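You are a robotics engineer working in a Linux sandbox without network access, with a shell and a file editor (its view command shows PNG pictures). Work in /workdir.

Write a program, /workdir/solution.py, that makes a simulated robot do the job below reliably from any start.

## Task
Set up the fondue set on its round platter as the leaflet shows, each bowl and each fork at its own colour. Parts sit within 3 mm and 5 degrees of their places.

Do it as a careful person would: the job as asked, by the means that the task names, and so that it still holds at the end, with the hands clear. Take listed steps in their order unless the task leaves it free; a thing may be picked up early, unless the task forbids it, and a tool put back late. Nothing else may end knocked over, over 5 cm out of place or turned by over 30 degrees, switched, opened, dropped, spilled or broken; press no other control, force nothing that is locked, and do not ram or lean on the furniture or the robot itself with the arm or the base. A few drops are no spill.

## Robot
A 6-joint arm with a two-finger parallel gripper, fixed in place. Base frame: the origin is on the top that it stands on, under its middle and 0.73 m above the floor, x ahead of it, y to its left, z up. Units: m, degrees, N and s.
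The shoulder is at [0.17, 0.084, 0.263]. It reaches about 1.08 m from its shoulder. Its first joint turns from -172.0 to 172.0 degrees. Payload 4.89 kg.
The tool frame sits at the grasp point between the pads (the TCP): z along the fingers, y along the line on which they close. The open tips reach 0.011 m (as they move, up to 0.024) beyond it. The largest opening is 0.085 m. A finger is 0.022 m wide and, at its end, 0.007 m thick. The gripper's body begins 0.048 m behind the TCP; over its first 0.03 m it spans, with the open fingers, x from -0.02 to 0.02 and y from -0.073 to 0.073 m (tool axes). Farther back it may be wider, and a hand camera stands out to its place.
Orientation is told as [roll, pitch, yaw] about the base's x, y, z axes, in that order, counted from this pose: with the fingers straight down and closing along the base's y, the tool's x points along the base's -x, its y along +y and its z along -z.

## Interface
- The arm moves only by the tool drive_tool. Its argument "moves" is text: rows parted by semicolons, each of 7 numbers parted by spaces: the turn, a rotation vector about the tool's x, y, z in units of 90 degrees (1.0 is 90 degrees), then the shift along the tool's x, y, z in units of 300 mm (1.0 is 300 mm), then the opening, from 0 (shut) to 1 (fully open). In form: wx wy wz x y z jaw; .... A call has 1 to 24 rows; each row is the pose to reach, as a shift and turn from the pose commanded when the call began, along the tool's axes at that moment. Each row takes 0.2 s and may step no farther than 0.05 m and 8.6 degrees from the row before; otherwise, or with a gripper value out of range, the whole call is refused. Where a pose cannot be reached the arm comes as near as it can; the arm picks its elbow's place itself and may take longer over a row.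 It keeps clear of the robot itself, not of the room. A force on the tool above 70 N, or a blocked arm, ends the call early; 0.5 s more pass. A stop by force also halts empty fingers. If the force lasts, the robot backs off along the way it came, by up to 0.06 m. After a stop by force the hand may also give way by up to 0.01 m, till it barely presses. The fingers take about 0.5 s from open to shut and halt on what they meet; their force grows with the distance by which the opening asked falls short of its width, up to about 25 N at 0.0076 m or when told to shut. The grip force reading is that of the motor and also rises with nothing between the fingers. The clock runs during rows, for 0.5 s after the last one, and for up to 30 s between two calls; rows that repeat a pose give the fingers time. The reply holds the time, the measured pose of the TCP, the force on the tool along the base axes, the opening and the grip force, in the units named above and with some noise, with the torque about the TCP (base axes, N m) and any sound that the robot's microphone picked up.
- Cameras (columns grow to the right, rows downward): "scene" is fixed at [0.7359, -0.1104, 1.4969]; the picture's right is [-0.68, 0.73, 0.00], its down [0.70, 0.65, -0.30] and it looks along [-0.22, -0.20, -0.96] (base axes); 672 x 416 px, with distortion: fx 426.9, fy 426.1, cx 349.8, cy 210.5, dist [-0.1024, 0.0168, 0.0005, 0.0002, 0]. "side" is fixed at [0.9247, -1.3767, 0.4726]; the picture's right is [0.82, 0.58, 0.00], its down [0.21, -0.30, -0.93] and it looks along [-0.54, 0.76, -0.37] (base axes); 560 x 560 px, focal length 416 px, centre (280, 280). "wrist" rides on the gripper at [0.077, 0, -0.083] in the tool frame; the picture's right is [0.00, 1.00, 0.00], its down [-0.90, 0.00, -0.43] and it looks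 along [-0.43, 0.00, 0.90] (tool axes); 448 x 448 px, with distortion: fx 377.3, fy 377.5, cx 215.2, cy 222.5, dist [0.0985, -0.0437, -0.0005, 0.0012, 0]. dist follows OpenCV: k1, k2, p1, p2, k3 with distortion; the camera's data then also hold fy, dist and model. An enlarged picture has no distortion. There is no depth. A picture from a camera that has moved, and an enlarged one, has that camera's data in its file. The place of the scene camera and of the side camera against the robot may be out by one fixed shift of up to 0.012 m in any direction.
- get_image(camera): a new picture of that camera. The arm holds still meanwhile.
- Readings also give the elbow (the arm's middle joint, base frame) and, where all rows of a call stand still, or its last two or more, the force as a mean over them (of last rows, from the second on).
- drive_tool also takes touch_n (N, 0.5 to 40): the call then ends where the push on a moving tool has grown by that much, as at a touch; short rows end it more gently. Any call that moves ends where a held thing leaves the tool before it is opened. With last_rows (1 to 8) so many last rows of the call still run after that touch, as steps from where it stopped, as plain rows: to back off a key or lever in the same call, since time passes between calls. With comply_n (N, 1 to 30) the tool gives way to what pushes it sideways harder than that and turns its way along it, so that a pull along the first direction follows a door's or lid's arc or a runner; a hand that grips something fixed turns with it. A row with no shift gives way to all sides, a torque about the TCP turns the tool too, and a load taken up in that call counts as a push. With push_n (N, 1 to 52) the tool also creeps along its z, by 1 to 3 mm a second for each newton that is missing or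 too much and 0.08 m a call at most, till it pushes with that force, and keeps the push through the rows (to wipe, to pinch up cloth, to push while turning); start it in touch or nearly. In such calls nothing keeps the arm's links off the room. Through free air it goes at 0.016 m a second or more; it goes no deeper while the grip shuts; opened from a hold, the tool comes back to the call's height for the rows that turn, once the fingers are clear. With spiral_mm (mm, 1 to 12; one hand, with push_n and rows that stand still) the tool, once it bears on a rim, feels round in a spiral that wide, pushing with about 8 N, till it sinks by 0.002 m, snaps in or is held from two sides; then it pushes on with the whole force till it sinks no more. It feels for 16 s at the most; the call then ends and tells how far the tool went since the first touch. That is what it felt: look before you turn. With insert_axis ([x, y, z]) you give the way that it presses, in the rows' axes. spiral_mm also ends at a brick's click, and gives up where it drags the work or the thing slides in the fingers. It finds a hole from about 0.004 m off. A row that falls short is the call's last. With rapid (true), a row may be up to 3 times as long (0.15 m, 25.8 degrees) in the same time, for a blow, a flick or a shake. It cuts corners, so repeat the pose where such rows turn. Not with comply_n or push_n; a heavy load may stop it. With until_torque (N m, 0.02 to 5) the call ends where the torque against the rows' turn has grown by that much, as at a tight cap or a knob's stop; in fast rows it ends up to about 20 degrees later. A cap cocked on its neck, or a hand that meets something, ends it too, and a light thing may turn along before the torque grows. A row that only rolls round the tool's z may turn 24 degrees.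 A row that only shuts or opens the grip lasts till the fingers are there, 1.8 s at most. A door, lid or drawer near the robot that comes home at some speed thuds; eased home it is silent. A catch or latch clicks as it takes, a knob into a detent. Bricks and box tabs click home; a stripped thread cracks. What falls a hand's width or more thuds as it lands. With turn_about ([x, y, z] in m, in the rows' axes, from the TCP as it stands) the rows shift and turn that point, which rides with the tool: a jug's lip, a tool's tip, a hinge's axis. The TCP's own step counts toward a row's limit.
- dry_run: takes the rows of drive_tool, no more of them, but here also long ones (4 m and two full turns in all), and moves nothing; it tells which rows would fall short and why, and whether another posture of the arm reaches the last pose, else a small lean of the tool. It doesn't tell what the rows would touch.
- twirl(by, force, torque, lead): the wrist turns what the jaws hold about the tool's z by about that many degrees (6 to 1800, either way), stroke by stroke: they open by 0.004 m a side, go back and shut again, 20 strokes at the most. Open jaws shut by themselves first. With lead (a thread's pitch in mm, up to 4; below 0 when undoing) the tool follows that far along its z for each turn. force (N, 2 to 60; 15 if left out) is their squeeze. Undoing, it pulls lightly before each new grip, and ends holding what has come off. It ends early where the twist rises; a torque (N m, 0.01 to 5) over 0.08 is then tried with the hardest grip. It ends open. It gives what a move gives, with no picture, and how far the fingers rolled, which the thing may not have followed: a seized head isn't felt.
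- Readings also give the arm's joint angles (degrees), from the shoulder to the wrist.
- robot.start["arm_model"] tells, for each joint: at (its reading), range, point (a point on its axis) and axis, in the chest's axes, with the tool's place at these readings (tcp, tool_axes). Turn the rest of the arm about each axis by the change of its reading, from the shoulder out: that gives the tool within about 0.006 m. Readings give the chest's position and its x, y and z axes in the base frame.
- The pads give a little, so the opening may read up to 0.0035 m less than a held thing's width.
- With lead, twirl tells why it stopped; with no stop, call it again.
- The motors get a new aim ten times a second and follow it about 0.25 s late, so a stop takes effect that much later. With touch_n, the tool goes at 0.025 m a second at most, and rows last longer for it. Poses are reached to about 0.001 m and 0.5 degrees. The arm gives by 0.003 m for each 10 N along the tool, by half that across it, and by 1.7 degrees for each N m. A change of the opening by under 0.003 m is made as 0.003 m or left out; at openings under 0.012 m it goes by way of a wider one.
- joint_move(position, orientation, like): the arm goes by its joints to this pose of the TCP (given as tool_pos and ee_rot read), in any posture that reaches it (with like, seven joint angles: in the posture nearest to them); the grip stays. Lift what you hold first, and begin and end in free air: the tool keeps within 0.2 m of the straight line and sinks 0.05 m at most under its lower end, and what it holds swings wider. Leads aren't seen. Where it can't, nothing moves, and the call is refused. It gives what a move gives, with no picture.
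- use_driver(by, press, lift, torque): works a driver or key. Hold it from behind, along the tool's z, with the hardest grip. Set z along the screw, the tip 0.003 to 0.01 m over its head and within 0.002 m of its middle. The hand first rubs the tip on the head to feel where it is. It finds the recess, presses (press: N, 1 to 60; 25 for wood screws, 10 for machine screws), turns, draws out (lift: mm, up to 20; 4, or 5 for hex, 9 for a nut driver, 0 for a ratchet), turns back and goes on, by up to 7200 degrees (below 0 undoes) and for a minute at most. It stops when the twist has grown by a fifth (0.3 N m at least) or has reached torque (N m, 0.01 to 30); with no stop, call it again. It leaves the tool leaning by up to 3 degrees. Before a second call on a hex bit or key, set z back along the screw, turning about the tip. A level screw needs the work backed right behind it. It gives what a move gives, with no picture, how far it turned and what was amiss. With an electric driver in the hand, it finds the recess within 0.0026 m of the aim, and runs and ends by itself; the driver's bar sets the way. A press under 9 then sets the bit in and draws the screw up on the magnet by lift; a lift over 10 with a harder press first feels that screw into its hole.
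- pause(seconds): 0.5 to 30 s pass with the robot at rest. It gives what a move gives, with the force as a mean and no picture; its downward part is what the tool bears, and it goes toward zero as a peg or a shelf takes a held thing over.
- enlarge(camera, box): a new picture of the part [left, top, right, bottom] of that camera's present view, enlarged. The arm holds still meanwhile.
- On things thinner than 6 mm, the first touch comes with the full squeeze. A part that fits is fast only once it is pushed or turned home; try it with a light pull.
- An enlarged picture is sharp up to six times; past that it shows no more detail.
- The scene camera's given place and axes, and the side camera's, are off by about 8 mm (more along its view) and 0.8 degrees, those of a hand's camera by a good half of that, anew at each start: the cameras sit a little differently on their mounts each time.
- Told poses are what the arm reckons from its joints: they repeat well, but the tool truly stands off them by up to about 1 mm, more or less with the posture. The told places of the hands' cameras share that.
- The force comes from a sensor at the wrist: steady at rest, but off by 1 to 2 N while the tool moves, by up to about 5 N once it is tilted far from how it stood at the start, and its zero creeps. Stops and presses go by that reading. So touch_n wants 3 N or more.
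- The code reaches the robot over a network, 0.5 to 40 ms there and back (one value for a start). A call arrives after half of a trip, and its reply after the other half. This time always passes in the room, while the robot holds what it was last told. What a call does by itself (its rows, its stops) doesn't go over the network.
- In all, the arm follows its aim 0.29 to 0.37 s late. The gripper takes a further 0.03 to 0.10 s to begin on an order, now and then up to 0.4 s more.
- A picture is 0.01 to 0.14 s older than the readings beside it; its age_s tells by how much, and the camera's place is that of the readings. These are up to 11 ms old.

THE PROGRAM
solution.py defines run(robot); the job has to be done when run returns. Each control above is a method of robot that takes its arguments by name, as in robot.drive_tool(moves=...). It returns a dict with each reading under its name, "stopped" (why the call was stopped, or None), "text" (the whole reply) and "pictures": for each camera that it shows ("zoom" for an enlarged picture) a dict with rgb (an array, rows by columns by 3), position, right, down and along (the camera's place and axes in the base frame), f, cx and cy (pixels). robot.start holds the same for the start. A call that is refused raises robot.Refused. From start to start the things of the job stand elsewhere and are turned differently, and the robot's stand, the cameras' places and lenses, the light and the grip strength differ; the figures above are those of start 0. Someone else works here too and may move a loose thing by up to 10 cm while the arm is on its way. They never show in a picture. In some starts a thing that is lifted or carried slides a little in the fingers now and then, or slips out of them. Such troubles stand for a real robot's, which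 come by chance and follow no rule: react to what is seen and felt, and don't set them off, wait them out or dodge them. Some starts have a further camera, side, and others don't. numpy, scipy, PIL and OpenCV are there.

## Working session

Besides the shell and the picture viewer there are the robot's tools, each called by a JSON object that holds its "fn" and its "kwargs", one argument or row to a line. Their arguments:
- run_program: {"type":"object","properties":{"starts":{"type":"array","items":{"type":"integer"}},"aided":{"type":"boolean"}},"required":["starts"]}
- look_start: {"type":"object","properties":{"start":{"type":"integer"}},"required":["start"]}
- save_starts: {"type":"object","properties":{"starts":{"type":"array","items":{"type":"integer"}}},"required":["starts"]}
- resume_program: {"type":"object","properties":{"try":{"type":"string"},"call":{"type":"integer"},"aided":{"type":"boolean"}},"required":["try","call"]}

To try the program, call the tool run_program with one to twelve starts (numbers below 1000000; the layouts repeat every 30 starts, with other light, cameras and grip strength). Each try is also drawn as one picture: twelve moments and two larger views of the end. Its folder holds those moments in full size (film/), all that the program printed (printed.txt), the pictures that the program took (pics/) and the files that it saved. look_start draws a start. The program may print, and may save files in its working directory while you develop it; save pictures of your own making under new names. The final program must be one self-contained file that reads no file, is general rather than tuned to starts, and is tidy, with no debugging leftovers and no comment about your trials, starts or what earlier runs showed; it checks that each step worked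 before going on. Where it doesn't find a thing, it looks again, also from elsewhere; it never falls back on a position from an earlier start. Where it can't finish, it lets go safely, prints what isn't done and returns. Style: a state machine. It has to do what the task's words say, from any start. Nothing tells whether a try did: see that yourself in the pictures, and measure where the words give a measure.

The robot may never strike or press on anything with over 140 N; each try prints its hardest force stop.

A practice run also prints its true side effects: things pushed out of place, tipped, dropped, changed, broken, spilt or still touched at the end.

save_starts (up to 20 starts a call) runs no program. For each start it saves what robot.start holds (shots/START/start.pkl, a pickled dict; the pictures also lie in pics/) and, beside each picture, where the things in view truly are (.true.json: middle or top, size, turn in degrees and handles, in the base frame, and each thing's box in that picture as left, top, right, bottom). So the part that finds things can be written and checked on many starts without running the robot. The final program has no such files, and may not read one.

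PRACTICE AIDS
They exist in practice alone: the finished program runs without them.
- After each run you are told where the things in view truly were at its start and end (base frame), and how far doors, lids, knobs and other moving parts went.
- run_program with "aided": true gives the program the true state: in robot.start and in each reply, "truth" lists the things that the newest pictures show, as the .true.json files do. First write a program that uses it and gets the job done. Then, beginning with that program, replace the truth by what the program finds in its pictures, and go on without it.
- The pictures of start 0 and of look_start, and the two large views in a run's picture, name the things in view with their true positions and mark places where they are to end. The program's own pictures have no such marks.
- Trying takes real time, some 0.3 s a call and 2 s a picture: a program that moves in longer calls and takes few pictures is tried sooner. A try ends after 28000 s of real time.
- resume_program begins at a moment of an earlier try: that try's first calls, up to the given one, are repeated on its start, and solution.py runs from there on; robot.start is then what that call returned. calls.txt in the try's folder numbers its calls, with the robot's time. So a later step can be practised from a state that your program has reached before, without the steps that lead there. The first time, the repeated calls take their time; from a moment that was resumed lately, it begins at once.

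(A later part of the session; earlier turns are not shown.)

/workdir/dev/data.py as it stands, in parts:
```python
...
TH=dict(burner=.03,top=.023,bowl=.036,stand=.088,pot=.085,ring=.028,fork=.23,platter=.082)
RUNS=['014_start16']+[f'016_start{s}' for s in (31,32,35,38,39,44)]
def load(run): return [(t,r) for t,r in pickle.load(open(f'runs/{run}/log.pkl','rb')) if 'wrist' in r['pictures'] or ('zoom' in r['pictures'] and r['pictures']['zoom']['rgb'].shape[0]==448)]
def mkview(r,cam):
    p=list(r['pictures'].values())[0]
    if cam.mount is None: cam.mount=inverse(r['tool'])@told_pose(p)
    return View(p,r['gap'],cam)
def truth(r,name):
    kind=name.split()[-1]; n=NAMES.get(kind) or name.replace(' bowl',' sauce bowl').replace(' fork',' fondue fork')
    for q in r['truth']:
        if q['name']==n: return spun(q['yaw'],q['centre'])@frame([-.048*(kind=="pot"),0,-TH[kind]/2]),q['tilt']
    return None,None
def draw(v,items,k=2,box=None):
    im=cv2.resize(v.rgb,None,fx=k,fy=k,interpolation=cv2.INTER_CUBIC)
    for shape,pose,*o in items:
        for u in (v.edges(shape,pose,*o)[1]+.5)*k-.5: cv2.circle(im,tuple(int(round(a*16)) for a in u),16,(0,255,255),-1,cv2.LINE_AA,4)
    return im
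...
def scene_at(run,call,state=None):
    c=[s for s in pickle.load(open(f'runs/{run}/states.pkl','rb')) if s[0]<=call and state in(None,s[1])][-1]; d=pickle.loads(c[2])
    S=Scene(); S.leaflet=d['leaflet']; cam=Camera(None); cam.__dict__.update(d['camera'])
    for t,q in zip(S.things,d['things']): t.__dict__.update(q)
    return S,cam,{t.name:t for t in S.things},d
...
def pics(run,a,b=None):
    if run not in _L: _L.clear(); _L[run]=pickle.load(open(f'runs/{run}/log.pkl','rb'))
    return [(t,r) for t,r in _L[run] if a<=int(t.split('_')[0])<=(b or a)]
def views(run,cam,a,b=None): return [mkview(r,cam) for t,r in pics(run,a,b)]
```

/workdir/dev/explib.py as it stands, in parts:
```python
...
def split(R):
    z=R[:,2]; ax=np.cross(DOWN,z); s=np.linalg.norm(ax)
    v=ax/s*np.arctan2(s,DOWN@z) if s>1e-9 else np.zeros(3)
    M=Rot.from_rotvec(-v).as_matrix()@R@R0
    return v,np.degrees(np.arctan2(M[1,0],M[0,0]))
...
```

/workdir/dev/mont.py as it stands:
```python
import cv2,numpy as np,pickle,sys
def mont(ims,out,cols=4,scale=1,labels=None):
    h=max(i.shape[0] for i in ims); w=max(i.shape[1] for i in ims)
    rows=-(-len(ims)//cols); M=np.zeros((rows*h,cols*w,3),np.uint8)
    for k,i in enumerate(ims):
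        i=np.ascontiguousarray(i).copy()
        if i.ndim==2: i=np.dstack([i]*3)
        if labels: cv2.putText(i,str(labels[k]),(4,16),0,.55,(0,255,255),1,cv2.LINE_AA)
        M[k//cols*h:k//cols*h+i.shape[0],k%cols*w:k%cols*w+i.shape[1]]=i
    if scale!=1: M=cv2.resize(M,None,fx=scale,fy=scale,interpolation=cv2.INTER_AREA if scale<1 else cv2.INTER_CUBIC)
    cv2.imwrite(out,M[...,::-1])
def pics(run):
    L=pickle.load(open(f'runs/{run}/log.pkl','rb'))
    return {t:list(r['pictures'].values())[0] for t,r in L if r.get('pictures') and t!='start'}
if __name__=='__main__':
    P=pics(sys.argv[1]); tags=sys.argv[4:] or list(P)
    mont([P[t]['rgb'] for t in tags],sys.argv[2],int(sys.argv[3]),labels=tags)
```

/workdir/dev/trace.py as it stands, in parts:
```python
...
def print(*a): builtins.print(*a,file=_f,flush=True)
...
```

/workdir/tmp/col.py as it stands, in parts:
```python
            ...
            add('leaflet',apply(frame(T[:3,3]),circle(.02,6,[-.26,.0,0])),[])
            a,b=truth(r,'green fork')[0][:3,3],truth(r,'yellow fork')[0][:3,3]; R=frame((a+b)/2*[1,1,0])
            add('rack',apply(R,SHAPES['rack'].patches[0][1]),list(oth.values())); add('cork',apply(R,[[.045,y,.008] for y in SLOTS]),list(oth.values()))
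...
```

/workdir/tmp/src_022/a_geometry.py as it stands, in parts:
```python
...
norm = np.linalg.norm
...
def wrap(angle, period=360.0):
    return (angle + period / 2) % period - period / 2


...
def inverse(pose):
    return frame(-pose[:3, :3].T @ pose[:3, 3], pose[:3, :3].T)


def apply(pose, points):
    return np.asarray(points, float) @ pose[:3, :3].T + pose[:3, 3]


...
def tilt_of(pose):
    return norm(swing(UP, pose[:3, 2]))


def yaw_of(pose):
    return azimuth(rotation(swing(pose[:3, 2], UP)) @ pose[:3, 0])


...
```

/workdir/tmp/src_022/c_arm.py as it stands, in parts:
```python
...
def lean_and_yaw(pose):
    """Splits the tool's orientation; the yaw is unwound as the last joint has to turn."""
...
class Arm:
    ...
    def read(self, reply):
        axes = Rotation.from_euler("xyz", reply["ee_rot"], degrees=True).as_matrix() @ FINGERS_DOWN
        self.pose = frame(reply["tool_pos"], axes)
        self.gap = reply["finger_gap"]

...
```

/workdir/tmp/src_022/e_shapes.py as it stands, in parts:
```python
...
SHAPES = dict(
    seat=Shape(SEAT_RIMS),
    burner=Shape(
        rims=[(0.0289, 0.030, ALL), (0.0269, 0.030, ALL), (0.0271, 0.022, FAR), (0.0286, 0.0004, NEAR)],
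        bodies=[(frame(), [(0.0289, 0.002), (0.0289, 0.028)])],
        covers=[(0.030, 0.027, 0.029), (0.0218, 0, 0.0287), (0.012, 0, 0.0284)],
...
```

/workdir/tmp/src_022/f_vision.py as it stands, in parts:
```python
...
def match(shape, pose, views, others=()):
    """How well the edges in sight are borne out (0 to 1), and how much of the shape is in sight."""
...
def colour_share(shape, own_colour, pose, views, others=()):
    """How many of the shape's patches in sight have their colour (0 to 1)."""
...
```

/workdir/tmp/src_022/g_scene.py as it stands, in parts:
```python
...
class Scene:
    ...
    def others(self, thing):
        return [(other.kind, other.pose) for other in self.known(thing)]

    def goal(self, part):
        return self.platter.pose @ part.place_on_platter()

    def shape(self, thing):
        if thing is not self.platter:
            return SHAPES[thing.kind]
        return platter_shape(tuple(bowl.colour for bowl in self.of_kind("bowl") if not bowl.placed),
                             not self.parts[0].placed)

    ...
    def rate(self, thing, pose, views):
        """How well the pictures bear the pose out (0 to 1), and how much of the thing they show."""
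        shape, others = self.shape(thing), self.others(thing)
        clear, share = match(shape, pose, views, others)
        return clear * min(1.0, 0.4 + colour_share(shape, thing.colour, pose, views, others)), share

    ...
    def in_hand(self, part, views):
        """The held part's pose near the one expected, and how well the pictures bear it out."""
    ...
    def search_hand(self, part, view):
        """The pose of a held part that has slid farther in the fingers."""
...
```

```bash
cd /workdir && grep -n "" runs/022_start70/trace.txt | sed -n '1,30p' | cut -c1-190; grep -v "^ *[0-9]* CHOOSE" runs/022_start70/trace.txt | awk '$1>=290 || $1 ~ /:/' | sed -n 1,40p | cut -c1-190; sed -n 315,345p runs/022_start70/calls.txt | cut -c1-220
```

```text
1:   0 FIND_RACK cpu 0.9 rack [ 256. -152.    0.] yaw 0.5 pulled 0.000
2:   7 FIND_PLATTER cpu 1.1 
3:   9 CALIBRATE cpu20.0 doubt: stand, pot, ring cam [ 3.  -4.6  9.5] [ 0.3  -0.55  0.23] leaflet 192 [vs truth [ 1.9 -1.5  0.1] y0.3 t0]
4:  20 SURVEY    cpu 7.7 doubt: 
5:  25 SURVEY    cpu 0.0 doubt: 
6:  25 CHOOSE    cpu 0.8 blue bowl [498.5 -26.8   3. ] t0.0 gap 85.3 [vs truth [ 4.5  0.2 -3. ] y0.0 t18]
7:  25 APPROACH  cpu 0.7 blue bowl [501.9 -20.5   1.9] t19.6 gap 70.0 [vs truth [ 3.6  2.2 -5.1] y0.0 t18] lean [5. 0.] yaw 31
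8:GRASP: the blue bowl is not between the fingers
9:  31 GRASP     cpu 0.1 blue bowl [503.4 -20.5   9.6] t33.4 gap 70.0 [vs truth [1.7 0.4 0.6] y0.0 t18]
10:  34 RECOVER   cpu 0.0 blue bowl [503.4 -20.5   9.6] t33.4 gap 70.0 [vs truth [1.7 0.4 0.6] y0.0 t18]
11:  38 SURVEY    cpu 0.5 doubt: green bowl
12:  42 SURVEY    cpu 0.2 doubt: 
13:  46 SURVEY    cpu 0.0 doubt: 
14:  46 CHOOSE    cpu 0.7 blue bowl [497.3 -30.2   3.6] t0.0 gap 70.0 [vs truth [ 3.3 -3.2 -2.4] y0.0 t18]
15:  46 APPROACH  cpu 0.4 blue bowl [496.9 -25.9   2.8] t0.0 gap 70.0 [vs truth [ 2.9  1.1 -3.2] y0.0 t18] lean [-0. -0.] yaw 15
16:GRASP: the blue bowl is not between the fingers
17:  49 GRASP     cpu 0.1 blue bowl [504.3 -24.9   7.6] t27.9 gap 70.0 [vs truth [ 2.1  0.3 -0.5] y0.0 t18]
18:  52 RECOVER   cpu 0.0 blue bowl [504.3 -24.9   7.6] t27.9 gap 70.0 [vs truth [ 2.1  0.3 -0.5] y0.0 t18]
19:  56 SURVEY    cpu 0.5 doubt: green bowl
20:  60 SURVEY    cpu 0.2 doubt: 
21:  64 SURVEY    cpu 0.0 doubt: 
22:  64 CHOOSE    cpu 0.7 blue bowl [497.5 -29.9   3.4] t0.0 gap 70.0 [vs truth [ 3.5 -2.9 -2.6] y0.0 t18]
23:  64 APPROACH  cpu 0.6 blue bowl [502.5 -23.5   4.8] t17.8 gap 70.0 [vs truth [ 3.4  1.6 -2.1] y0.0 t18] lean [-1.  6.] yaw 16
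24:  70 GRASP     cpu 0.1 blue bowl [503.1 -24.3   7.2] t23.8 gap 58.5 [vs truth [ 2.4 -1.  -0.4] y0.0 t18]
25:  74 LIFT      cpu 0.1 blue bowl [504.5 -22.5  54.1] t24.8 gap 58.5 [vs truth [4.6 0.7 1.5] y0.0 t18]
26:  76 CARRY     cpu 0.2 blue bowl [ 471.2 -368.1   80.4] t0.3 gap 58.5 [vs truth [ 3.3 -0.1  0.4] y0.0 t43] lean [-10.  30.] yaw 15
27:  79 LOWER     cpu 0.2 blue bowl [ 472.8 -366.2   10.5] t0.3 gap 58.5 [vs truth [ 2.7 -0.3  0.5] y0.0 t42]
28:  84 RELEASE   cpu 0.0 blue bowl [ 472.8 -366.2   10.5] t0.3 gap 70.4 [vs truth [30.7  5.7 10.5] y0.0 t0]
29:  86 CHECK     cpu 0.1 blue bowl [ 443.1 -373.3    0.1] t2.6 gap 70.4 [vs truth [ 1.6 -0.7  0.1] y0.0 t0]
30:  87 CHOOSE    cpu 0.4 top [ 528.  -194.1    1.5] t0.0 gap 70.4 [vs truth [ 2.  -0.1  1. ] y0.1 t0]
GRASP: the blue bowl is not between the fingers
GRASP: the blue bowl is not between the fingers
 297 SURVEY    cpu 0.2 doubt: 
 301 SURVEY    cpu 0.0 doubt: 
 301 APPROACH  cpu 0.9 stand [ 434.6 -737.7    8.2] t0.0 gap 33.7 [vs truth [ 1.6 -0.7  0.2] y-0.0 t0] lean [-0.  0.] yaw -43
 308 GRASP     cpu 0.3 stand [ 434.6 -737.7    8.1] t0.0 gap 15.0 [vs truth [0.6 0.3 0.1] y1.0 t0]
 312 LIFT      cpu 0.1 stand [ 434.3 -737.9   53. ] t0.4 gap 15.0 [vs truth [1.5 0.3 1. ] y1.0 t0]
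 314 CARRY     cpu 0.3 stand [ 310.  -484.6  101.9] t0.1 gap 15.0 [vs truth [ 1.  -0.6 -0.1] y1.2 t0] lean [ 0. -0.] yaw -43
LOWER: the stand does not go down into its place
 317 LOWER     cpu 1.4 stand [ 309.9 -484.3   51.3] t0.2 gap 15.0 [vs truth [ 0.8 -0.4  2.3] y4.2 t0] err [ 0.6 29.3  0.2  0.1] placed False
 338 RECOVER   cpu 0.0 stand [ 309.9 -484.3   51.3] t0.2 gap 15.0 [vs truth [  0.8  -0.4 -27.7] y4.2 t0]
 340 CARRY     cpu 0.3 stand [ 310.7 -485.3  102.3] t0.3 gap 15.0 [vs truth [ 0.9 -0.1  2.3] y4.7 t1] lean [-1.  0.] yaw -43
LOWER: the stand does not go down into its place
 343 LOWER     cpu 1.6 stand [ 310.9 -484.1   51.1] t0.2 gap 15.0 [vs truth [ 0.8 -0.1  2.1] y4.8 t0] err [ 0.5 29.1  0.2  0.3] placed False
 364 RECOVER   cpu 0.0 stand [ 310.9 -484.1   51.1] t0.2 gap 15.0 [vs truth [  0.8  -0.1 -27.9] y4.8 t0]
 366 CARRY     cpu 0.4 stand [ 310.2 -484.8  101.8] t0.1 gap 15.0 [vs truth [1.2 0.3 2.8] y4.3 t1] lean [-1.  0.] yaw -43
LOWER: the stand does not go down into its place
 369 LOWER     cpu 1.6 stand [ 309.8 -484.3   50.8] t0.3 gap 15.0 [vs truth [0.7 0.5 1.8] y4.2 t1] err [ 0.5 28.8  0.3  0.1] placed False
 390 RECOVER   cpu 0.0 stand [ 309.8 -484.3   50.8] t0.3 gap 15.0 [vs truth [  0.7   0.5 -28.2] y4.2 t1]
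 392 CARRY     cpu 0.3 stand [ 310.2 -484.6  101.9] t0.2 gap 15.0 [vs truth [1.3 0.3 1.9] y4.2 t1] lean [-1.  0.] yaw -42
LOWER: the stand does not go down into its place
 395 LOWER     cpu 1.7 stand [ 311.  -484.9   50.8] t0.1 gap 15.0 [vs truth [1.  0.1 1.8] y4.8 t1] err [ 0.7 28.7  0.1  0.3] placed False
 416 RECOVER   cpu 0.0 stand [ 311.  -484.9   50.8] t0.1 gap 15.0 [vs truth [  1.    0.1 -28.2] y4.8 t1]
 418 CARRY     cpu 0.3 stand [ 311.  -485.4  102.3] t0.4 gap 15.0 [vs truth [ 0.7 -0.4  2.3] y4.3 t1] lean [-1. -0.] yaw -42
LOWER: the stand does not go down into its place
 421 LOWER     cpu 1.6 stand [ 310.1 -484.3   51.1] t0.1 gap 15.0 [vs truth [1.2 0.7 2.1] y4.2 t1] err [ 0.5 29.1  0.1  0.1] placed False
 442 RECOVER   cpu 0.0 stand [ 310.1 -484.3   51.1] t0.1 gap 15.0 [vs truth [  1.2   0.7 -28.9] y4.2 t1]
 444 CARRY     cpu 0.3 stand [ 311.2 -485.   102.3] t0.2 gap 15.0 [vs truth [ 1.1 -0.   2.3] y4.7 t1] lean [-1. -0.] yaw -43
LOWER: the stand does not go down into its place
 447 LOWER     cpu 1.6 stand [ 310.8 -485.2   50.2] t0.2 gap 15.0 [vs truth [ 0.6 -0.2  1.2] y4.7 t1] err [ 0.5 28.2  0.2  0.3] placed False
 468 RECOVER   cpu 0.0 stand [ 310.8 -485.2   50.2] t0.2 gap 15.0 [vs truth [  0.6  -0.2 -28.8] y4.7 t1]
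 470 CARRY     cpu 0.3 stand [ 434.2 -737.7   88.2] t0.2 gap 15.0 [vs truth [1.4 0.2 2.2] y4.2 t1] lean [-1. -0.] yaw -42
 473 LOWER     cpu 0.2 stand [ 435.1 -738.    10.5] t0.1 gap 15.0 [vs truth [ 1.2 -0.   1.5] y4.7 t1]
 478 RELEASE   cpu 0.0 stand [ 435.1 -738.    10.5] t0.1 gap 34.0 [vs truth [2.2 1.  2.5] y4.7 t0]
 480 CHECK     cpu 0.2 stand [ 434.9 -739.2    8.4] t0.0 gap 34.0 [vs truth [ 1.9 -0.2  0.4] y0.1 t0]
Giving up: the stand could not be set in its place
 484 RETURN_RACK cpu 0.3 rack [ 252. -150.    0.] yaw -0.2 pulled -0.002
Not done: the stand is not in its place; the pot is not in its place; the ring is not in its place; the red fork is not in its place; the purple fork is not in its place; the white fork is n
 495 FINISH    cpu 0.0 
315 448.4 s get_image
316 451.8 s drive_tool
317 451.8 s get_image
318 453.8 s drive_tool
319 453.8 s get_image
320 454.9 s drive_tool
321 456.0 s drive_tool
322 456.0 s get_image
323 457.6 s drive_tool
324 457.6 s get_image
325 458.9 s drive_tool
326 458.9 s get_image
327 460.0 s drive_tool
328 461.1 s drive_tool
329 461.1 s get_image
330 462.7 s drive_tool
331 462.7 s get_image
332 464.0 s drive_tool
333 464.0 s get_image
334 465.2 s drive_tool
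335 466.2 s drive_tool
336 466.2 s get_image
337 467.8 s drive_tool
338 467.8 s get_image
339 469.1 s drive_tool
340 470.7 s drive_tool
341 470.7 s get_image
342 472.1 s drive_tool
343 472.1 s get_image
344 474.1 s drive_tool
345 474.1 s get_image
```

```bash
cd /workdir && cat > tmp/v1.py <<'E'
exec(open('dev/data.py').read())
run='022_start70'
S,cam,N,d=scene_at(run,317)
ims=[]
for t,r in pics(run,308,338):
    v=mkview(r,cam); p,tl=truth(r,'stand'); pp,_=truth(r,'platter')
    print(t, None if p is None else (p[:3,3]*1000, yaw_of(p), tl), None if pp is None else (pp[:3,3]*1000,yaw_of(pp)), r['tool'][:3,3]*1000, lean_and_yaw(r['tool']))
    if int(t.split('_')[0]) in (314,317,319,322): ims.append(draw(v,[(SHAPES['stand'],p)],k=1.3))
cv2.imwrite('tmp/a.png',cv2.cvtColor(np.vstack([np.hstack(ims[:2]),np.hstack(ims[2:4])]),cv2.COLOR_RGB2BGR))
E
python3 tmp/v1.py
```

```text
308_stand_APPROACH (array([ 433., -737.,    8.]), np.float64(92.0), 0) (array([ 309., -484.,    0.]), np.float64(92.0)) [ 394.3 -781.   162.1] (array([ 0.15, -0.28,  0.  ]), np.float64(-43.09973819994762))
311_stand_GRASP (array([ 433., -737.,    8.]), np.float64(92.0), 0) (array([ 309., -484.,    0.]), np.float64(92.0)) [ 394.3 -781.2  102. ] (array([ 0.15, -0.28,  0.  ]), np.float64(-43.09973819994762))
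314_stand_LIFT (array([ 433., -738.,   52.]), np.float64(91.0), 0) (array([ 309., -484.,    0.]), np.float64(92.0)) [ 394.4 -781.   147. ] (array([-0.07,  0.07,  0.  ]), np.float64(-43.100000000000016))
315_stand_CARRY (array([ 433., -738.,   52.]), np.float64(91.0), 0) (array([ 309., -484.,    0.]), np.float64(92.0)) [ 394.4 -781.   147. ] (array([-0.07,  0.07,  0.  ]), np.float64(-43.100000000000016))
317_stand_CARRY (array([ 309., -484.,  102.]), np.float64(91.0), 0) (array([ 309., -484.,    0.]), np.float64(92.0)) [ 269.8 -527.5  196.1] (array([ 0.15, -0.28,  0.  ]), np.float64(-42.59973819994762))
319_stand_LOWER (array([ 309., -484.,   35.]), np.float64(88.0), 1) (array([ 309., -484.,    0.]), np.float64(92.0)) [ 270.4 -527.5  132.4] (array([ 0.15, -0.28,  0.  ]), np.float64(-42.599738199947645))
322_stand_LOWER (array([ 310., -485.,   33.]), np.float64(88.0), 1) (array([ 309., -484.,    0.]), np.float64(92.0)) [ 270.4 -528.6  129.2] (array([ 0.23, -0.49,  0.  ]), np.float64(-42.499127328949776))
324_stand_LOWER (array([ 310., -485.,   49.]), np.float64(88.0), 1) (array([ 309., -484.,    0.]), np.float64(92.0)) [ 270.4 -528.5  145.3] (array([ 0.23, -0.49,  0.  ]), np.float64(-42.49912732894977))
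326_stand_LOWER (array([ 310., -486.,   36.]), np.float64(87.0), 1) (array([ 309., -484.,    0.]), np.float64(92.0)) [ 270.1 -527.7  133.2] (array([-0.98, -0.17,  0.  ]), np.float64(-43.10418889653682))
329_stand_LOWER (array([ 311., -486.,   33.]), np.float64(88.0), 1) (array([ 309., -484.,    0.]), np.float64(92.0)) [ 270.9 -529.2  129. ] (array([-0.28, -0.15,  0.  ]), np.float64(-42.500261800052385))
331_stand_LOWER (array([ 310., -485.,   49.]), np.float64(88.0), 0) (array([ 309., -484.,    0.]), np.float64(92.0)) [ 270.3 -528.8  145.4] (array([-0.35, -0.09,  0.  ]), np.float64(-42.50052360050348))
333_stand_LOWER (array([ 310., -485.,   36.]), np.float64(88.0), 1) (array([ 309., -484.,    0.]), np.float64(92.0)) [ 271.  -527.5  133.1] (array([-1.06,  0.02,  0.  ]), np.float64(-42.50488706208648))
336_stand_LOWER (array([ 309., -484.,   33.]), np.float64(88.0), 0) (array([ 309., -484.,    0.]), np.float64(92.0)) [ 269.9 -527.8  130. ] (array([-0.7 , -0.17,  0.  ]), np.float64(-42.502094422748684))
338_stand_LOWER (array([ 309., -484.,   49.]), np.float64(88.0), 0) (array([ 309., -484.,    0.]), np.float64(92.0)) [ 269.6 -527.9  146. ] (array([-0.77, -0.1 ,  0.  ]), np.float64(-42.50261803441697))
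```

View /workdir/tmp/a.png

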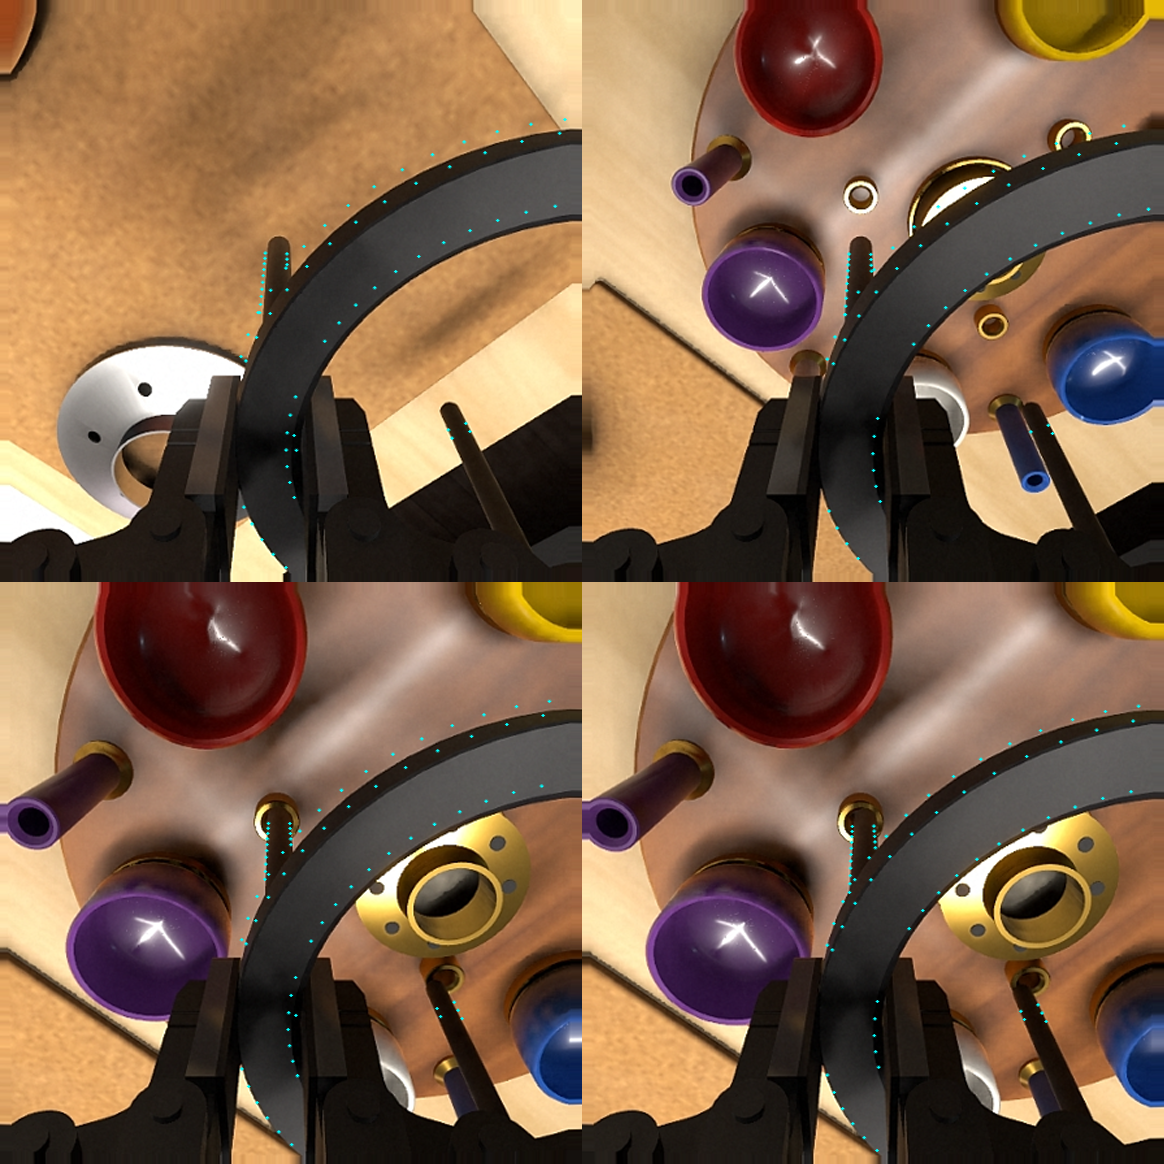

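```bash
cd /workdir && awk '$1>=380 && $1<=480 || $1 ~ /:/' runs/022_start63/trace.txt | sed -n 1,22p | cut -c1-190; cat > tmp/v1.py <<'E'
exec(open('dev/data.py').read())
run='022_start63'
S,cam,N,d=scene_at(run,424)
ims=[]
for t,r in pics(run,394,445):
    v=mkview(r,cam); p,tl=truth(r,'yellow fork'); pp,_=truth(r,'platter')
    print(t, list(r['pictures']), None if p is None else (p[:3,3]*1000, yaw_of(p), tl), r['tool'][:3,3]*1000, lean_and_yaw(r['tool']))
    ims.append((t,v))
pickle.dump(None,open('tmp/x.pkl','wb'))
sel=[v for t,v in ims]
print(len(sel), S.goal(N['yellow fork'])[:3,3]*1000)
tiles=[]
for t,v in ims:
    im=cv2.resize(v.rgb,(300,300),interpolation=cv2.INTER_AREA).copy(); cv2.putText(im,t[:3],(4,18),0,.6,(0,255,255),2); tiles.append(im)
tiles=tiles[:20]
while len(tiles)%5: tiles.append(0*tiles[0])
cv2.imwrite('tmp/a.png',cv2.cvtColor(np.vstack([np.hstack(tiles[i:i+5]) for i in range(0,len(tiles),5)]),cv2.COLOR_RGB2BGR))
E
python3 tmp/v1.py
```

```text
 380 LIFT      cpu 0.3 yellow fork [389.8 -44.5  83. ] t0.3 gap 12.5 [vs truth [3.2 1.  1. ] y0.0 t1]
 383 CARRY     cpu 1.9 yellow fork [ 325.  -342.8  102.7] t2.0 gap 12.0 [vs truth [5.1 0.7 1.7] y0.0 t0] lean [ -1. -14.] yaw -186
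 389 INSERT    cpu 0.4 yellow fork [ 318.7 -342.6   22. ] t0.0 gap 12.0 [vs truth [3.7 0.4 0. ] y0.0 t1]
 396 RELEASE   cpu 0.0 yellow fork [ 318.7 -342.6   22. ] t0.0 gap 24.8 [vs truth [3.7 0.4 0. ] y0.0 t1]
CHECK: the yellow fork is not where it was seen
 398 CHECK     cpu 0.7 yellow fork [ 318.7 -342.6   22. ] t0.0 gap 24.8 [vs truth [3.7 0.4 0. ] y0.0 t1] err [0.3 0.  0.  0. ] placed False
 399 RECOVER   cpu 0.0 yellow fork [ 318.7 -342.6   22. ] t0.0 gap 24.8 [vs truth [3.7 0.4 0. ] y0.0 t1]
 403 SURVEY    cpu 2.1 doubt: 
 407 SURVEY    cpu 0.0 doubt: 
 407 CHOOSE    cpu 0.3 yellow fork [ 318.4 -342.5   22. ] t1.4 gap 24.8 [vs truth [ 0.6  1.  -0.1] y0.0 t1]
 407 APPROACH  cpu 0.4 yellow fork [ 318.1 -342.6   22.1] t1.2 gap 24.8 [vs truth [0.8 0.9 0.1] y0.0 t1] lean [-0. -1.] yaw -14
 410 GRASP     cpu 0.0 yellow fork [ 318.1 -342.6   22.1] t1.2 gap 12.5 [vs truth [-0.2 -0.1  0.1] y0.0 t1]
 414 LIFT      cpu 1.4 yellow fork [ 321.8 -342.6   83.6] t2.1 gap 12.5 [vs truth [  1.9   1.  -13.4] y0.0 t2]
 418 CARRY     cpu 1.8 yellow fork [ 317.8 -342.3  102.5] t0.2 gap 12.5 [vs truth [  2.    0.5 -13.5] y0.0 t1] lean [1. 1.] yaw -10
INSERT: the yellow fork does not go into its tube
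 424 INSERT    cpu 2.5 yellow fork [ 321.3 -340.9   90.3] t1.6 gap 12.0 [vs truth [  3.3   2.1 -13.8] y0.0 t2]
 464 RECOVER   cpu 0.0 yellow fork [ 321.3 -340.9   90.3] t1.6 gap 12.0 [vs truth [  3.3   2.1 -43.8] y0.0 t2]
 466 CARRY     cpu 0.6 yellow fork [ 319.9 -343.8  101.9] t0.3 gap 12.0 [vs truth [  3.7   1.7 -14.1] y0.0 t0] lean [-2.  8.] yaw 14
INSERT: the yellow fork does not go into its tube
 471 INSERT    cpu 2.2 yellow fork [ 320.3 -340.4   87.9] t1.4 gap 11.6 [vs truth [  4.7   2.5 -10.1] y0.0 t3]
INSERT: the yellow fork does not go into its tube
INSERT: the yellow fork does not go into its tube
399_yellow fork_CHECK ['wrist'] (array([ 315., -343.,   22.]), np.float64(71.0), 1) [ 301.  -340.9  304.6] (array([ -0.88, -14.78,   0.  ]), np.float64(-184.17402450932616))
405_yellow fork_SURVEY ['wrist'] (array([ 315., -343.,   22.]), np.float64(71.0), 1) [ 322.8 -437.4  353.6] (array([14.92, -1.52,  0.  ]), np.float64(-95.79999999999998))
407_yellow fork_SURVEY ['wrist'] (array([ 315., -343.,   22.]), np.float64(71.0), 1) [ 292.8 -460.4  353.3] (array([ 4.  , 14.14, -0.  ]), np.float64(-15.79999999999999))
410_yellow fork_APPROACH ['wrist'] (array([ 315., -343.,   22.]), np.float64(71.0), 1) [ 312.4 -340.2  304. ] (array([-0.21, -1.29,  0.  ]), np.float64(-13.798865487026902))
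413_yellow fork_GRASP ['wrist'] (array([ 315., -343.,   22.]), np.float64(71.0), 1) [ 314.4 -341.   244.2] (array([-0.21, -1.29,  0.  ]), np.float64(-13.798865487026902))
416_yellow fork_LIFT ['wrist'] (array([ 316., -342.,   97.]), np.float64(69.0), 2) [ 314.2 -340.3  319.1] (array([-0.21, -1.29,  0.  ]), np.float64(-13.798865487026916))
417_yellow fork_LIFT ['zoom'] (array([ 316., -342.,   97.]), np.float64(69.0), 2) [ 314.2 -340.3  319.1] (array([-0.21, -1.29,  0.  ]), np.float64(-13.798865487026916))
418_yellow fork_LIFT ['zoom'] (array([ 316., -342.,   97.]), np.float64(69.0), 2) [ 314.2 -340.3  319.1] (array([-0.21, -1.29,  0.  ]), np.float64(-13.798865487026916))
419_yellow fork_CARRY ['wrist'] (array([ 316., -342.,   97.]), np.float64(69.0), 2) [ 314.2 -340.3  319.1] (array([-0.21, -1.29,  0.  ]), np.float64(-13.798865487026916))
420_yellow fork_CARRY ['zoom'] (array([ 316., -342.,   97.]), np.float64(69.0), 2) [ 314.2 -340.3  319.1] (array([-0.21, -1.29,  0.  ]), np.float64(-13.798865487026916))
422_yellow fork_CARRY ['wrist'] (array([ 316., -343.,  116.]), np.float64(73.0), 1) [ 318.7 -343.9  337.8] (array([ 0.67,  0.9 , -0.  ]), np.float64(-10.204363461584691))
423_yellow fork_CARRY ['zoom'] (array([ 316., -343.,  116.]), np.float64(73.0), 1) [ 318.7 -343.9  337.8] (array([ 0.67,  0.9 , -0.  ]), np.float64(-10.204363461584691))
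424_yellow fork_CARRY ['zoom'] (array([ 316., -343.,  116.]), np.float64(73.0), 1) [ 318.7 -343.9  337.8] (array([ 0.67,  0.9 , -0.  ]), np.float64(-10.204363461584691))
426_yellow fork_INSERT ['wrist'] (array([ 319., -345.,  103.]), np.float64(89.0), 1) [ 320.7 -344.3  324.6] (array([ 0.21,  0.83, -0.  ]), np.float64(6.097905566086084))
427_yellow fork_INSERT ['zoom'] (array([ 319., -345.,  103.]), np.float64(89.0), 1) [ 320.7 -344.3  324.6] (array([ 0.21,  0.83, -0.  ]), np.float64(6.097905566086084))
433_yellow fork_INSERT ['wrist'] (array([ 315., -344.,  102.]), np.float64(89.0), 1) [ 315.2 -344.4  323.9] (array([ 0.26,  1.24, -0.  ]), np.float64(6.595811039659196))
434_yellow fork_INSERT ['zoom'] (array([ 315., -344.,  102.]), np.float64(89.0), 1) [ 315.2 -344.4  323.9] (array([ 0.26,  1.24, -0.  ]), np.float64(6.595811039659196))
436_yellow fork_INSERT ['wrist'] (array([ 316., -345.,  105.]), np.float64(88.0), 1) [ 319.2 -344.7  326.9] (array([-0.18,  2.9 ,  0.  ]), np.float64(5.597468731529048))
437_yellow fork_INSERT ['zoom'] (array([ 316., -345.,  105.]), np.float64(88.0), 1) [ 319.2 -344.7  326.9] (array([-0.18,  2.9 ,  0.  ]), np.float64(5.597468731529048))
443_yellow fork_INSERT ['wrist'] (array([ 315., -344.,  104.]), np.float64(91.0), 1) [ 315.9 -343.6  325.9] (array([-0.03,  3.24,  0.  ]), np.float64(9.386033646837518))
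444_yellow fork_INSERT ['zoom'] (array([ 315., -344.,  104.]), np.float64(91.0), 1) [ 315.9 -343.6  325.9] (array([-0.03,  3.24,  0.  ]), np.float64(9.386033646837518))
21 [ 318.91 -343.11   22.01]
```

View /workdir/tmp/a.png

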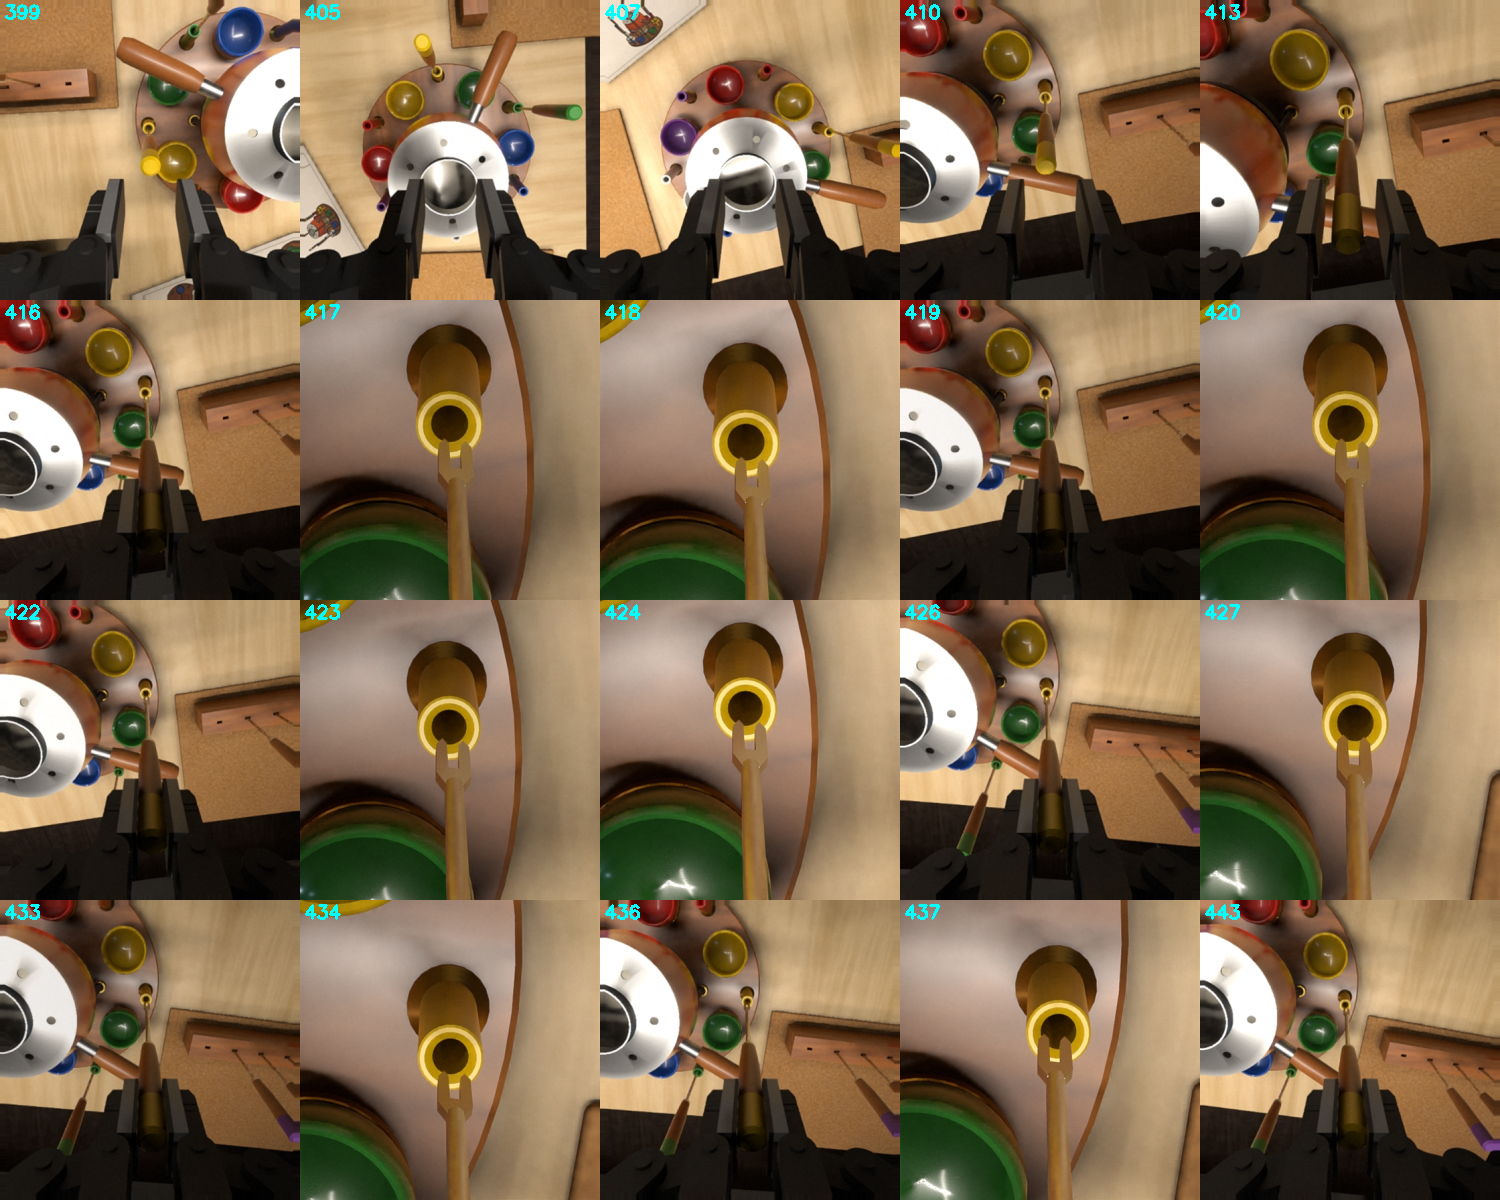

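```bash
cd /workdir && ls runs | tr '\n' ' '; cat > tmp/slides.py <<'E'
exec(open('dev/data.py').read())
import os
for run in sorted(os.listdir('runs')):
    if run[:3] not in('020','021','022') or not os.path.exists(f'runs/{run}/log.pkl'): continue
    L=pickle.load(open(f'runs/{run}/log.pkl','rb')); prev=None; n=0
    for t,r in L:
        q=t.split('_',2)
        if len(q)<3 or q[2] not in('LIFT','CARRY','LOWER','INSERT','GRASP') or 'wrist' not in r['pictures']:
            if len(q)<3 or 'wrist' in r['pictures']: prev=None
            continue
        p,tl=truth(r,q[1])
        if p is None: continue
        kind=q[1].split()[-1]
        c=apply(inverse(r['tool']),apply(p,[.048*(kind=='pot'),0,TH[kind]/2]))*1000; y=wrap(yaw_of(p)-lean_and_yaw(r['tool'])[1])
        if prev and prev[0]==q[1] and prev[4]!='GRASP' and q[2]!='GRASP':
            n+=1
            d=c-prev[1]
            if norm(d)>2.4 and not (prev[4] in('LOWER','INSERT') and kind=='fork'): print(run,t,'d',d.round(1),'dyaw',round(wrap(y-prev[2]),1),'tilt',prev[3],tl,'lean',norm(lean_and_yaw(r['tool'])[0]).round(),'gap',round(r['gap']*1000,1))
        prev=(q[1],c,y,tl,q[2])
E
python3 tmp/slides.py
```

```text
002_start1 004_start5 005_start5 006_start5 007_start1 007_start5 007_start8 007_start9 008_start1 009_start1 010_start1 011_start1 012_start6 013_start16 014_start16 015_start16 016_start31 016_start32 016_start35 016_start38 016_start39 016_start44 017_start44 018_start60 018_start62 019_start60 019_start62 020_start60 020_start62 021_start60 021_start62 021_start63 021_start64 021_start66 021_start67 022_start60 022_start62 022_start63 022_start65 022_start68 022_start69 022_start70 022_start71 021_start64 72_top_LOWER d [-2.6 -0.5  4.9] dyaw -0.5 tilt 1 1 lean 25.0 gap 28.9
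021_start67 560_green fork_LOWER d [-20.    0.7 -33.3] dyaw -18.8 tilt 1 1 lean 36.0 gap 11.7
022_start63 303_pot_CARRY d [-0.6  1.   2.5] dyaw -1.2 tilt 6 2 lean 3.0 gap 6.4
022_start65 345_pot_CARRY d [-1.9  2.6 -0. ] dyaw 0.4 tilt 8 0 lean 8.0 gap 6.0
022_start68 346_pot_CARRY d [-3.  -1.3  9.5] dyaw 1.8 tilt 8 9 lean 6.0 gap 6.9
022_start70 319_stand_LOWER d [ 0.4 -0.4  3.3] dyaw -3.0 tilt 0 1 lean 0.0 gap 15.0
```

```bash
cd /workdir && cat > tmp/v1.py <<'E'
exec(open('dev/data.py').read())
run='022_start63'
S,cam,N,d=scene_at(run,414)
f=N['yellow fork']; V=views(run,cam,416,418); v=V[0]
f.pose=v.tool@d['job']['in_hand']; p0=f.pose
def rep(n,p): print(n,(p[:3,3]*1000).round(1),round(tilt_of(p),1),round(yaw_of(p)),[np.round(match(SHAPES['fork'],p,[w]),2) for w in V],round(colour_share(SHAPES['fork'],'yellow',p,V[:1]),2),np.round(S.rate(f,p,V[:2]),2))
rep('start',p0)
p1,r1=S.in_hand(f,V[:2]); rep('in_hand',p1); print(r1)
f.pose=S.search_hand(f,v); p2=f.pose; rep('search',p2)
p3,r3=S.in_hand(f,[v,V[2]]); rep('second',p3); print(r3)
ims=[draw(v,[(SHAPES['fork'],p)],k=3)[500:1150,560:800] for p in (p1,p3)]
ims=[(255*(i/255)**.6).astype(np.uint8) for i in ims]
z=[cv2.resize(draw(w,[(SHAPES['fork'],p)],k=2),(650,650)) for w,p in((V[1],p1),(V[2],p3))]
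cv2.imwrite('tmp/a.png',cv2.cvtColor(np.hstack(ims+z),cv2.COLOR_RGB2BGR))
E
python3 tmp/v1.py
```

```text
start [ 317.6 -342.2   96.8] 1.2 76 [array([0.35, 0.82]), array([0.31, 0.51]), array([0.31, 0.48])] 0.35 [0.25 0.82]
in_hand [ 312.2 -339.9   97.1] 0.3 72 [array([0.48, 0.84]), array([0.4 , 0.53]), array([0.38, 0.51])] 0.48 [0.4  0.84]
0.40018144007699874
search [ 317.7 -341.    83.9] 1.0 76 [array([0.49, 0.9 ]), array([0.26, 0.55]), array([0.26, 0.53])] 0.67 [0.4 0.9]
second [ 321.8 -342.6   83.6] 2.1 86 [array([0.52, 0.91]), array([0.6 , 0.52]), array([0.58, 0.5 ])] 0.54 [0.53 0.91]
0.5205792445076843
```

View /workdir/tmp/a.png

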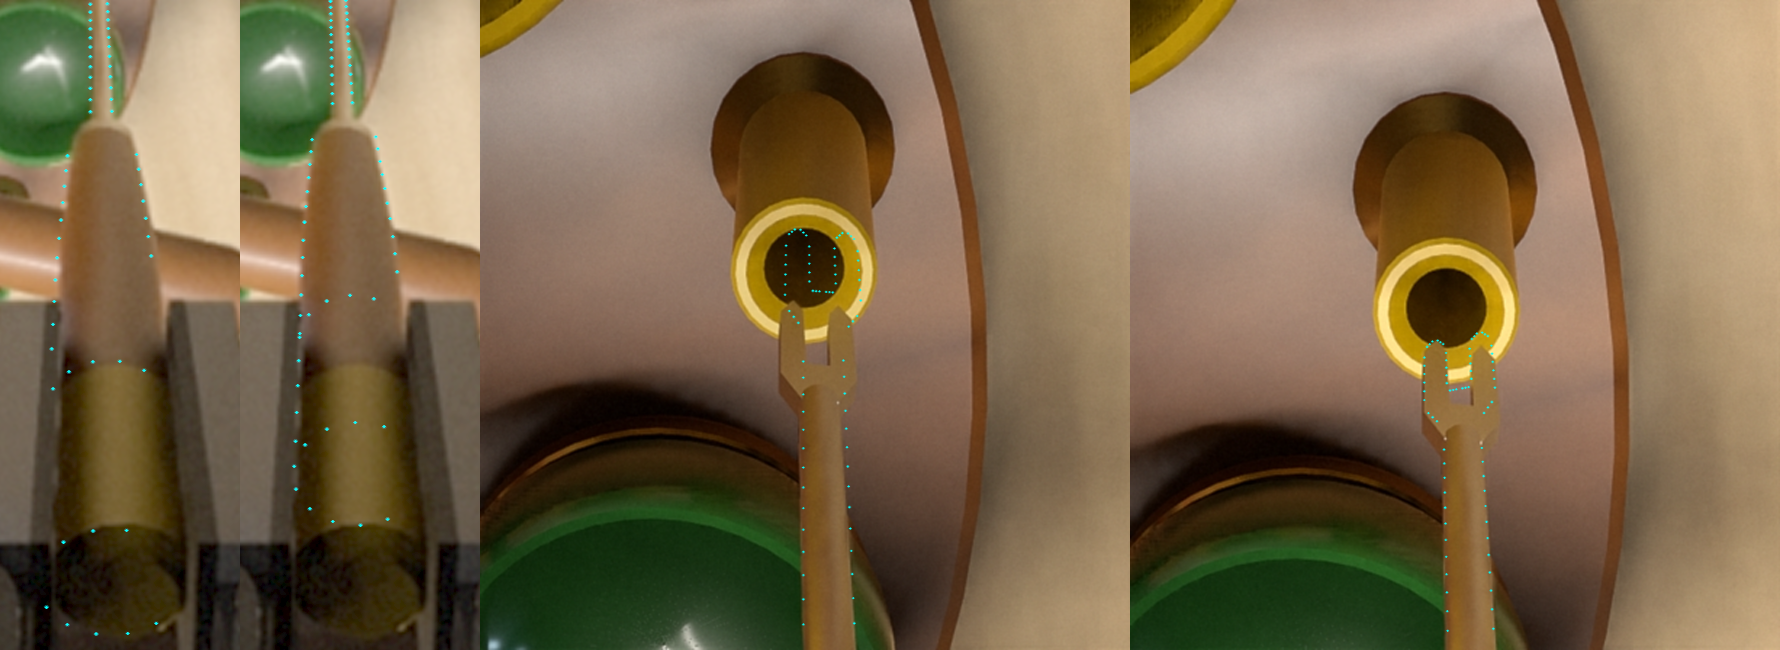

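```bash
cd /workdir && awk '$1>=325 && $1<=356' runs/022_start60/trace.txt | cut -c1-190; cat > tmp/v1.py <<'E'
exec(open('dev/data.py').read())
tiles=[]
run='022_start60'
S,cam,N,d=scene_at(run,346)
for t,r in pics(run,346,356):
    v=mkview(r,cam); pl=S.platter; pot=N['pot']
    S2=S
    ring=N['ring']; ring.pose=v.tool@d['job']['in_hand']
    print(t,r['tool'][:3,3]*1000,np.round(S.rate(pl,pl.pose,[v]),2),np.round(S.rate(pot,pot.pose,[v]),2))
    if int(t[:3])>347: tiles.append(draw(v,[(S.shape(pl),pl.pose,S.others(pl)),(SHAPES['pot'],pot.pose,S.others(pot))],k=1))
tiles=tiles[:3]
run='022_start70'
S,cam,N,d=scene_at(run,64)
t2=[]
for t,r in pics(run,66,78):
    v=mkview(r,cam); print(t); t2.append(v.rgb)
cv2.imwrite('tmp/a.png',cv2.cvtColor(np.vstack([np.hstack(tiles),np.hstack([t2[1],t2[-4],t2[-1]])]),cv2.COLOR_RGB2BGR))
E
python3 tmp/v1.py
```

```text
 326 RELEASE   cpu 0.0 pot [ 291.2 -479.2  103.1] t1.4 gap 26.1 [vs truth [0.8 1.6 1.1] y1.4 t0]
 328 CHECK     cpu 0.7 pot [ 288.9 -478.9  103. ] t0.0 gap 26.1 [vs truth [0.5 1.3 0.5] y0.2 t0] err [0.4 0.7 0.  1. ] placed True
 332 CHOOSE    cpu 0.1 ring [ 468.4 -930.1    8.6] t7.3 gap 26.1 [vs truth [1.6 2.6 0.5] y0.4 t8]
 332 APPROACH  cpu 0.5 ring [ 468.3 -932.     7.6] t7.3 gap 72.9 [vs truth [ 1.5  0.7 -0.5] y0.3 t8] lean [-25. -37.] yaw -216
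 340 GRASP     cpu 0.3 ring [ 468.3 -932.2    7.5] t7.3 gap 57.7 [vs truth [-0.5 -0.5 -0.6] y0.2 t8]
 344 LIFT      cpu 0.1 ring [ 469.7 -931.8   53.1] t7.7 gap 57.7 [vs truth [ 1.  -0.2 -0.1] y0.2 t8]
 346 CARRY     cpu 2.4 ring [ 289.1 -478.2  421. ] t0.1 gap 57.7 [vs truth [ 1.1 -0.2  0. ] y0.2 t0] lean [ 21. -48.] yaw -156
 353 RECOVER   cpu 0.0 ring [ 289.1 -478.2  421. ] t0.1 gap 57.7 [vs truth [  1.1  -0.2 -30. ] y0.2 t0]
 355 CARRY     cpu 2.1 ring [ 288.8 -478.5  420.9] t0.1 gap 57.7 [vs truth [ 0.8 -0.5 -0.1] y0.2 t0] lean [ 21. -48.] yaw -156
346_ring_LIFT [ 472.4 -934.7   89.4] [0. 0.] [0. 0.]
347_ring_CARRY [ 472.4 -934.7   89.4] [0. 0.] [0. 0.]
349_ring_CARRY [ 289.4 -479.6  297.6] [0. 0.] [0.3  0.13]
351_ring_CARRY [ 288.  -478.5  377.1] [0. 0.] [0. 0.]
353_ring_CARRY [ 288.1 -477.9  457.8] [0. 0.] [0. 0.]
356_ring_CARRY [ 288.1 -478.   487.5] [0. 0.] [0. 0.]
67_blue bowl_APPROACH
70_blue bowl_APPROACH
73_blue bowl_GRASP
76_blue bowl_LIFT
77_blue bowl_CARRY
```

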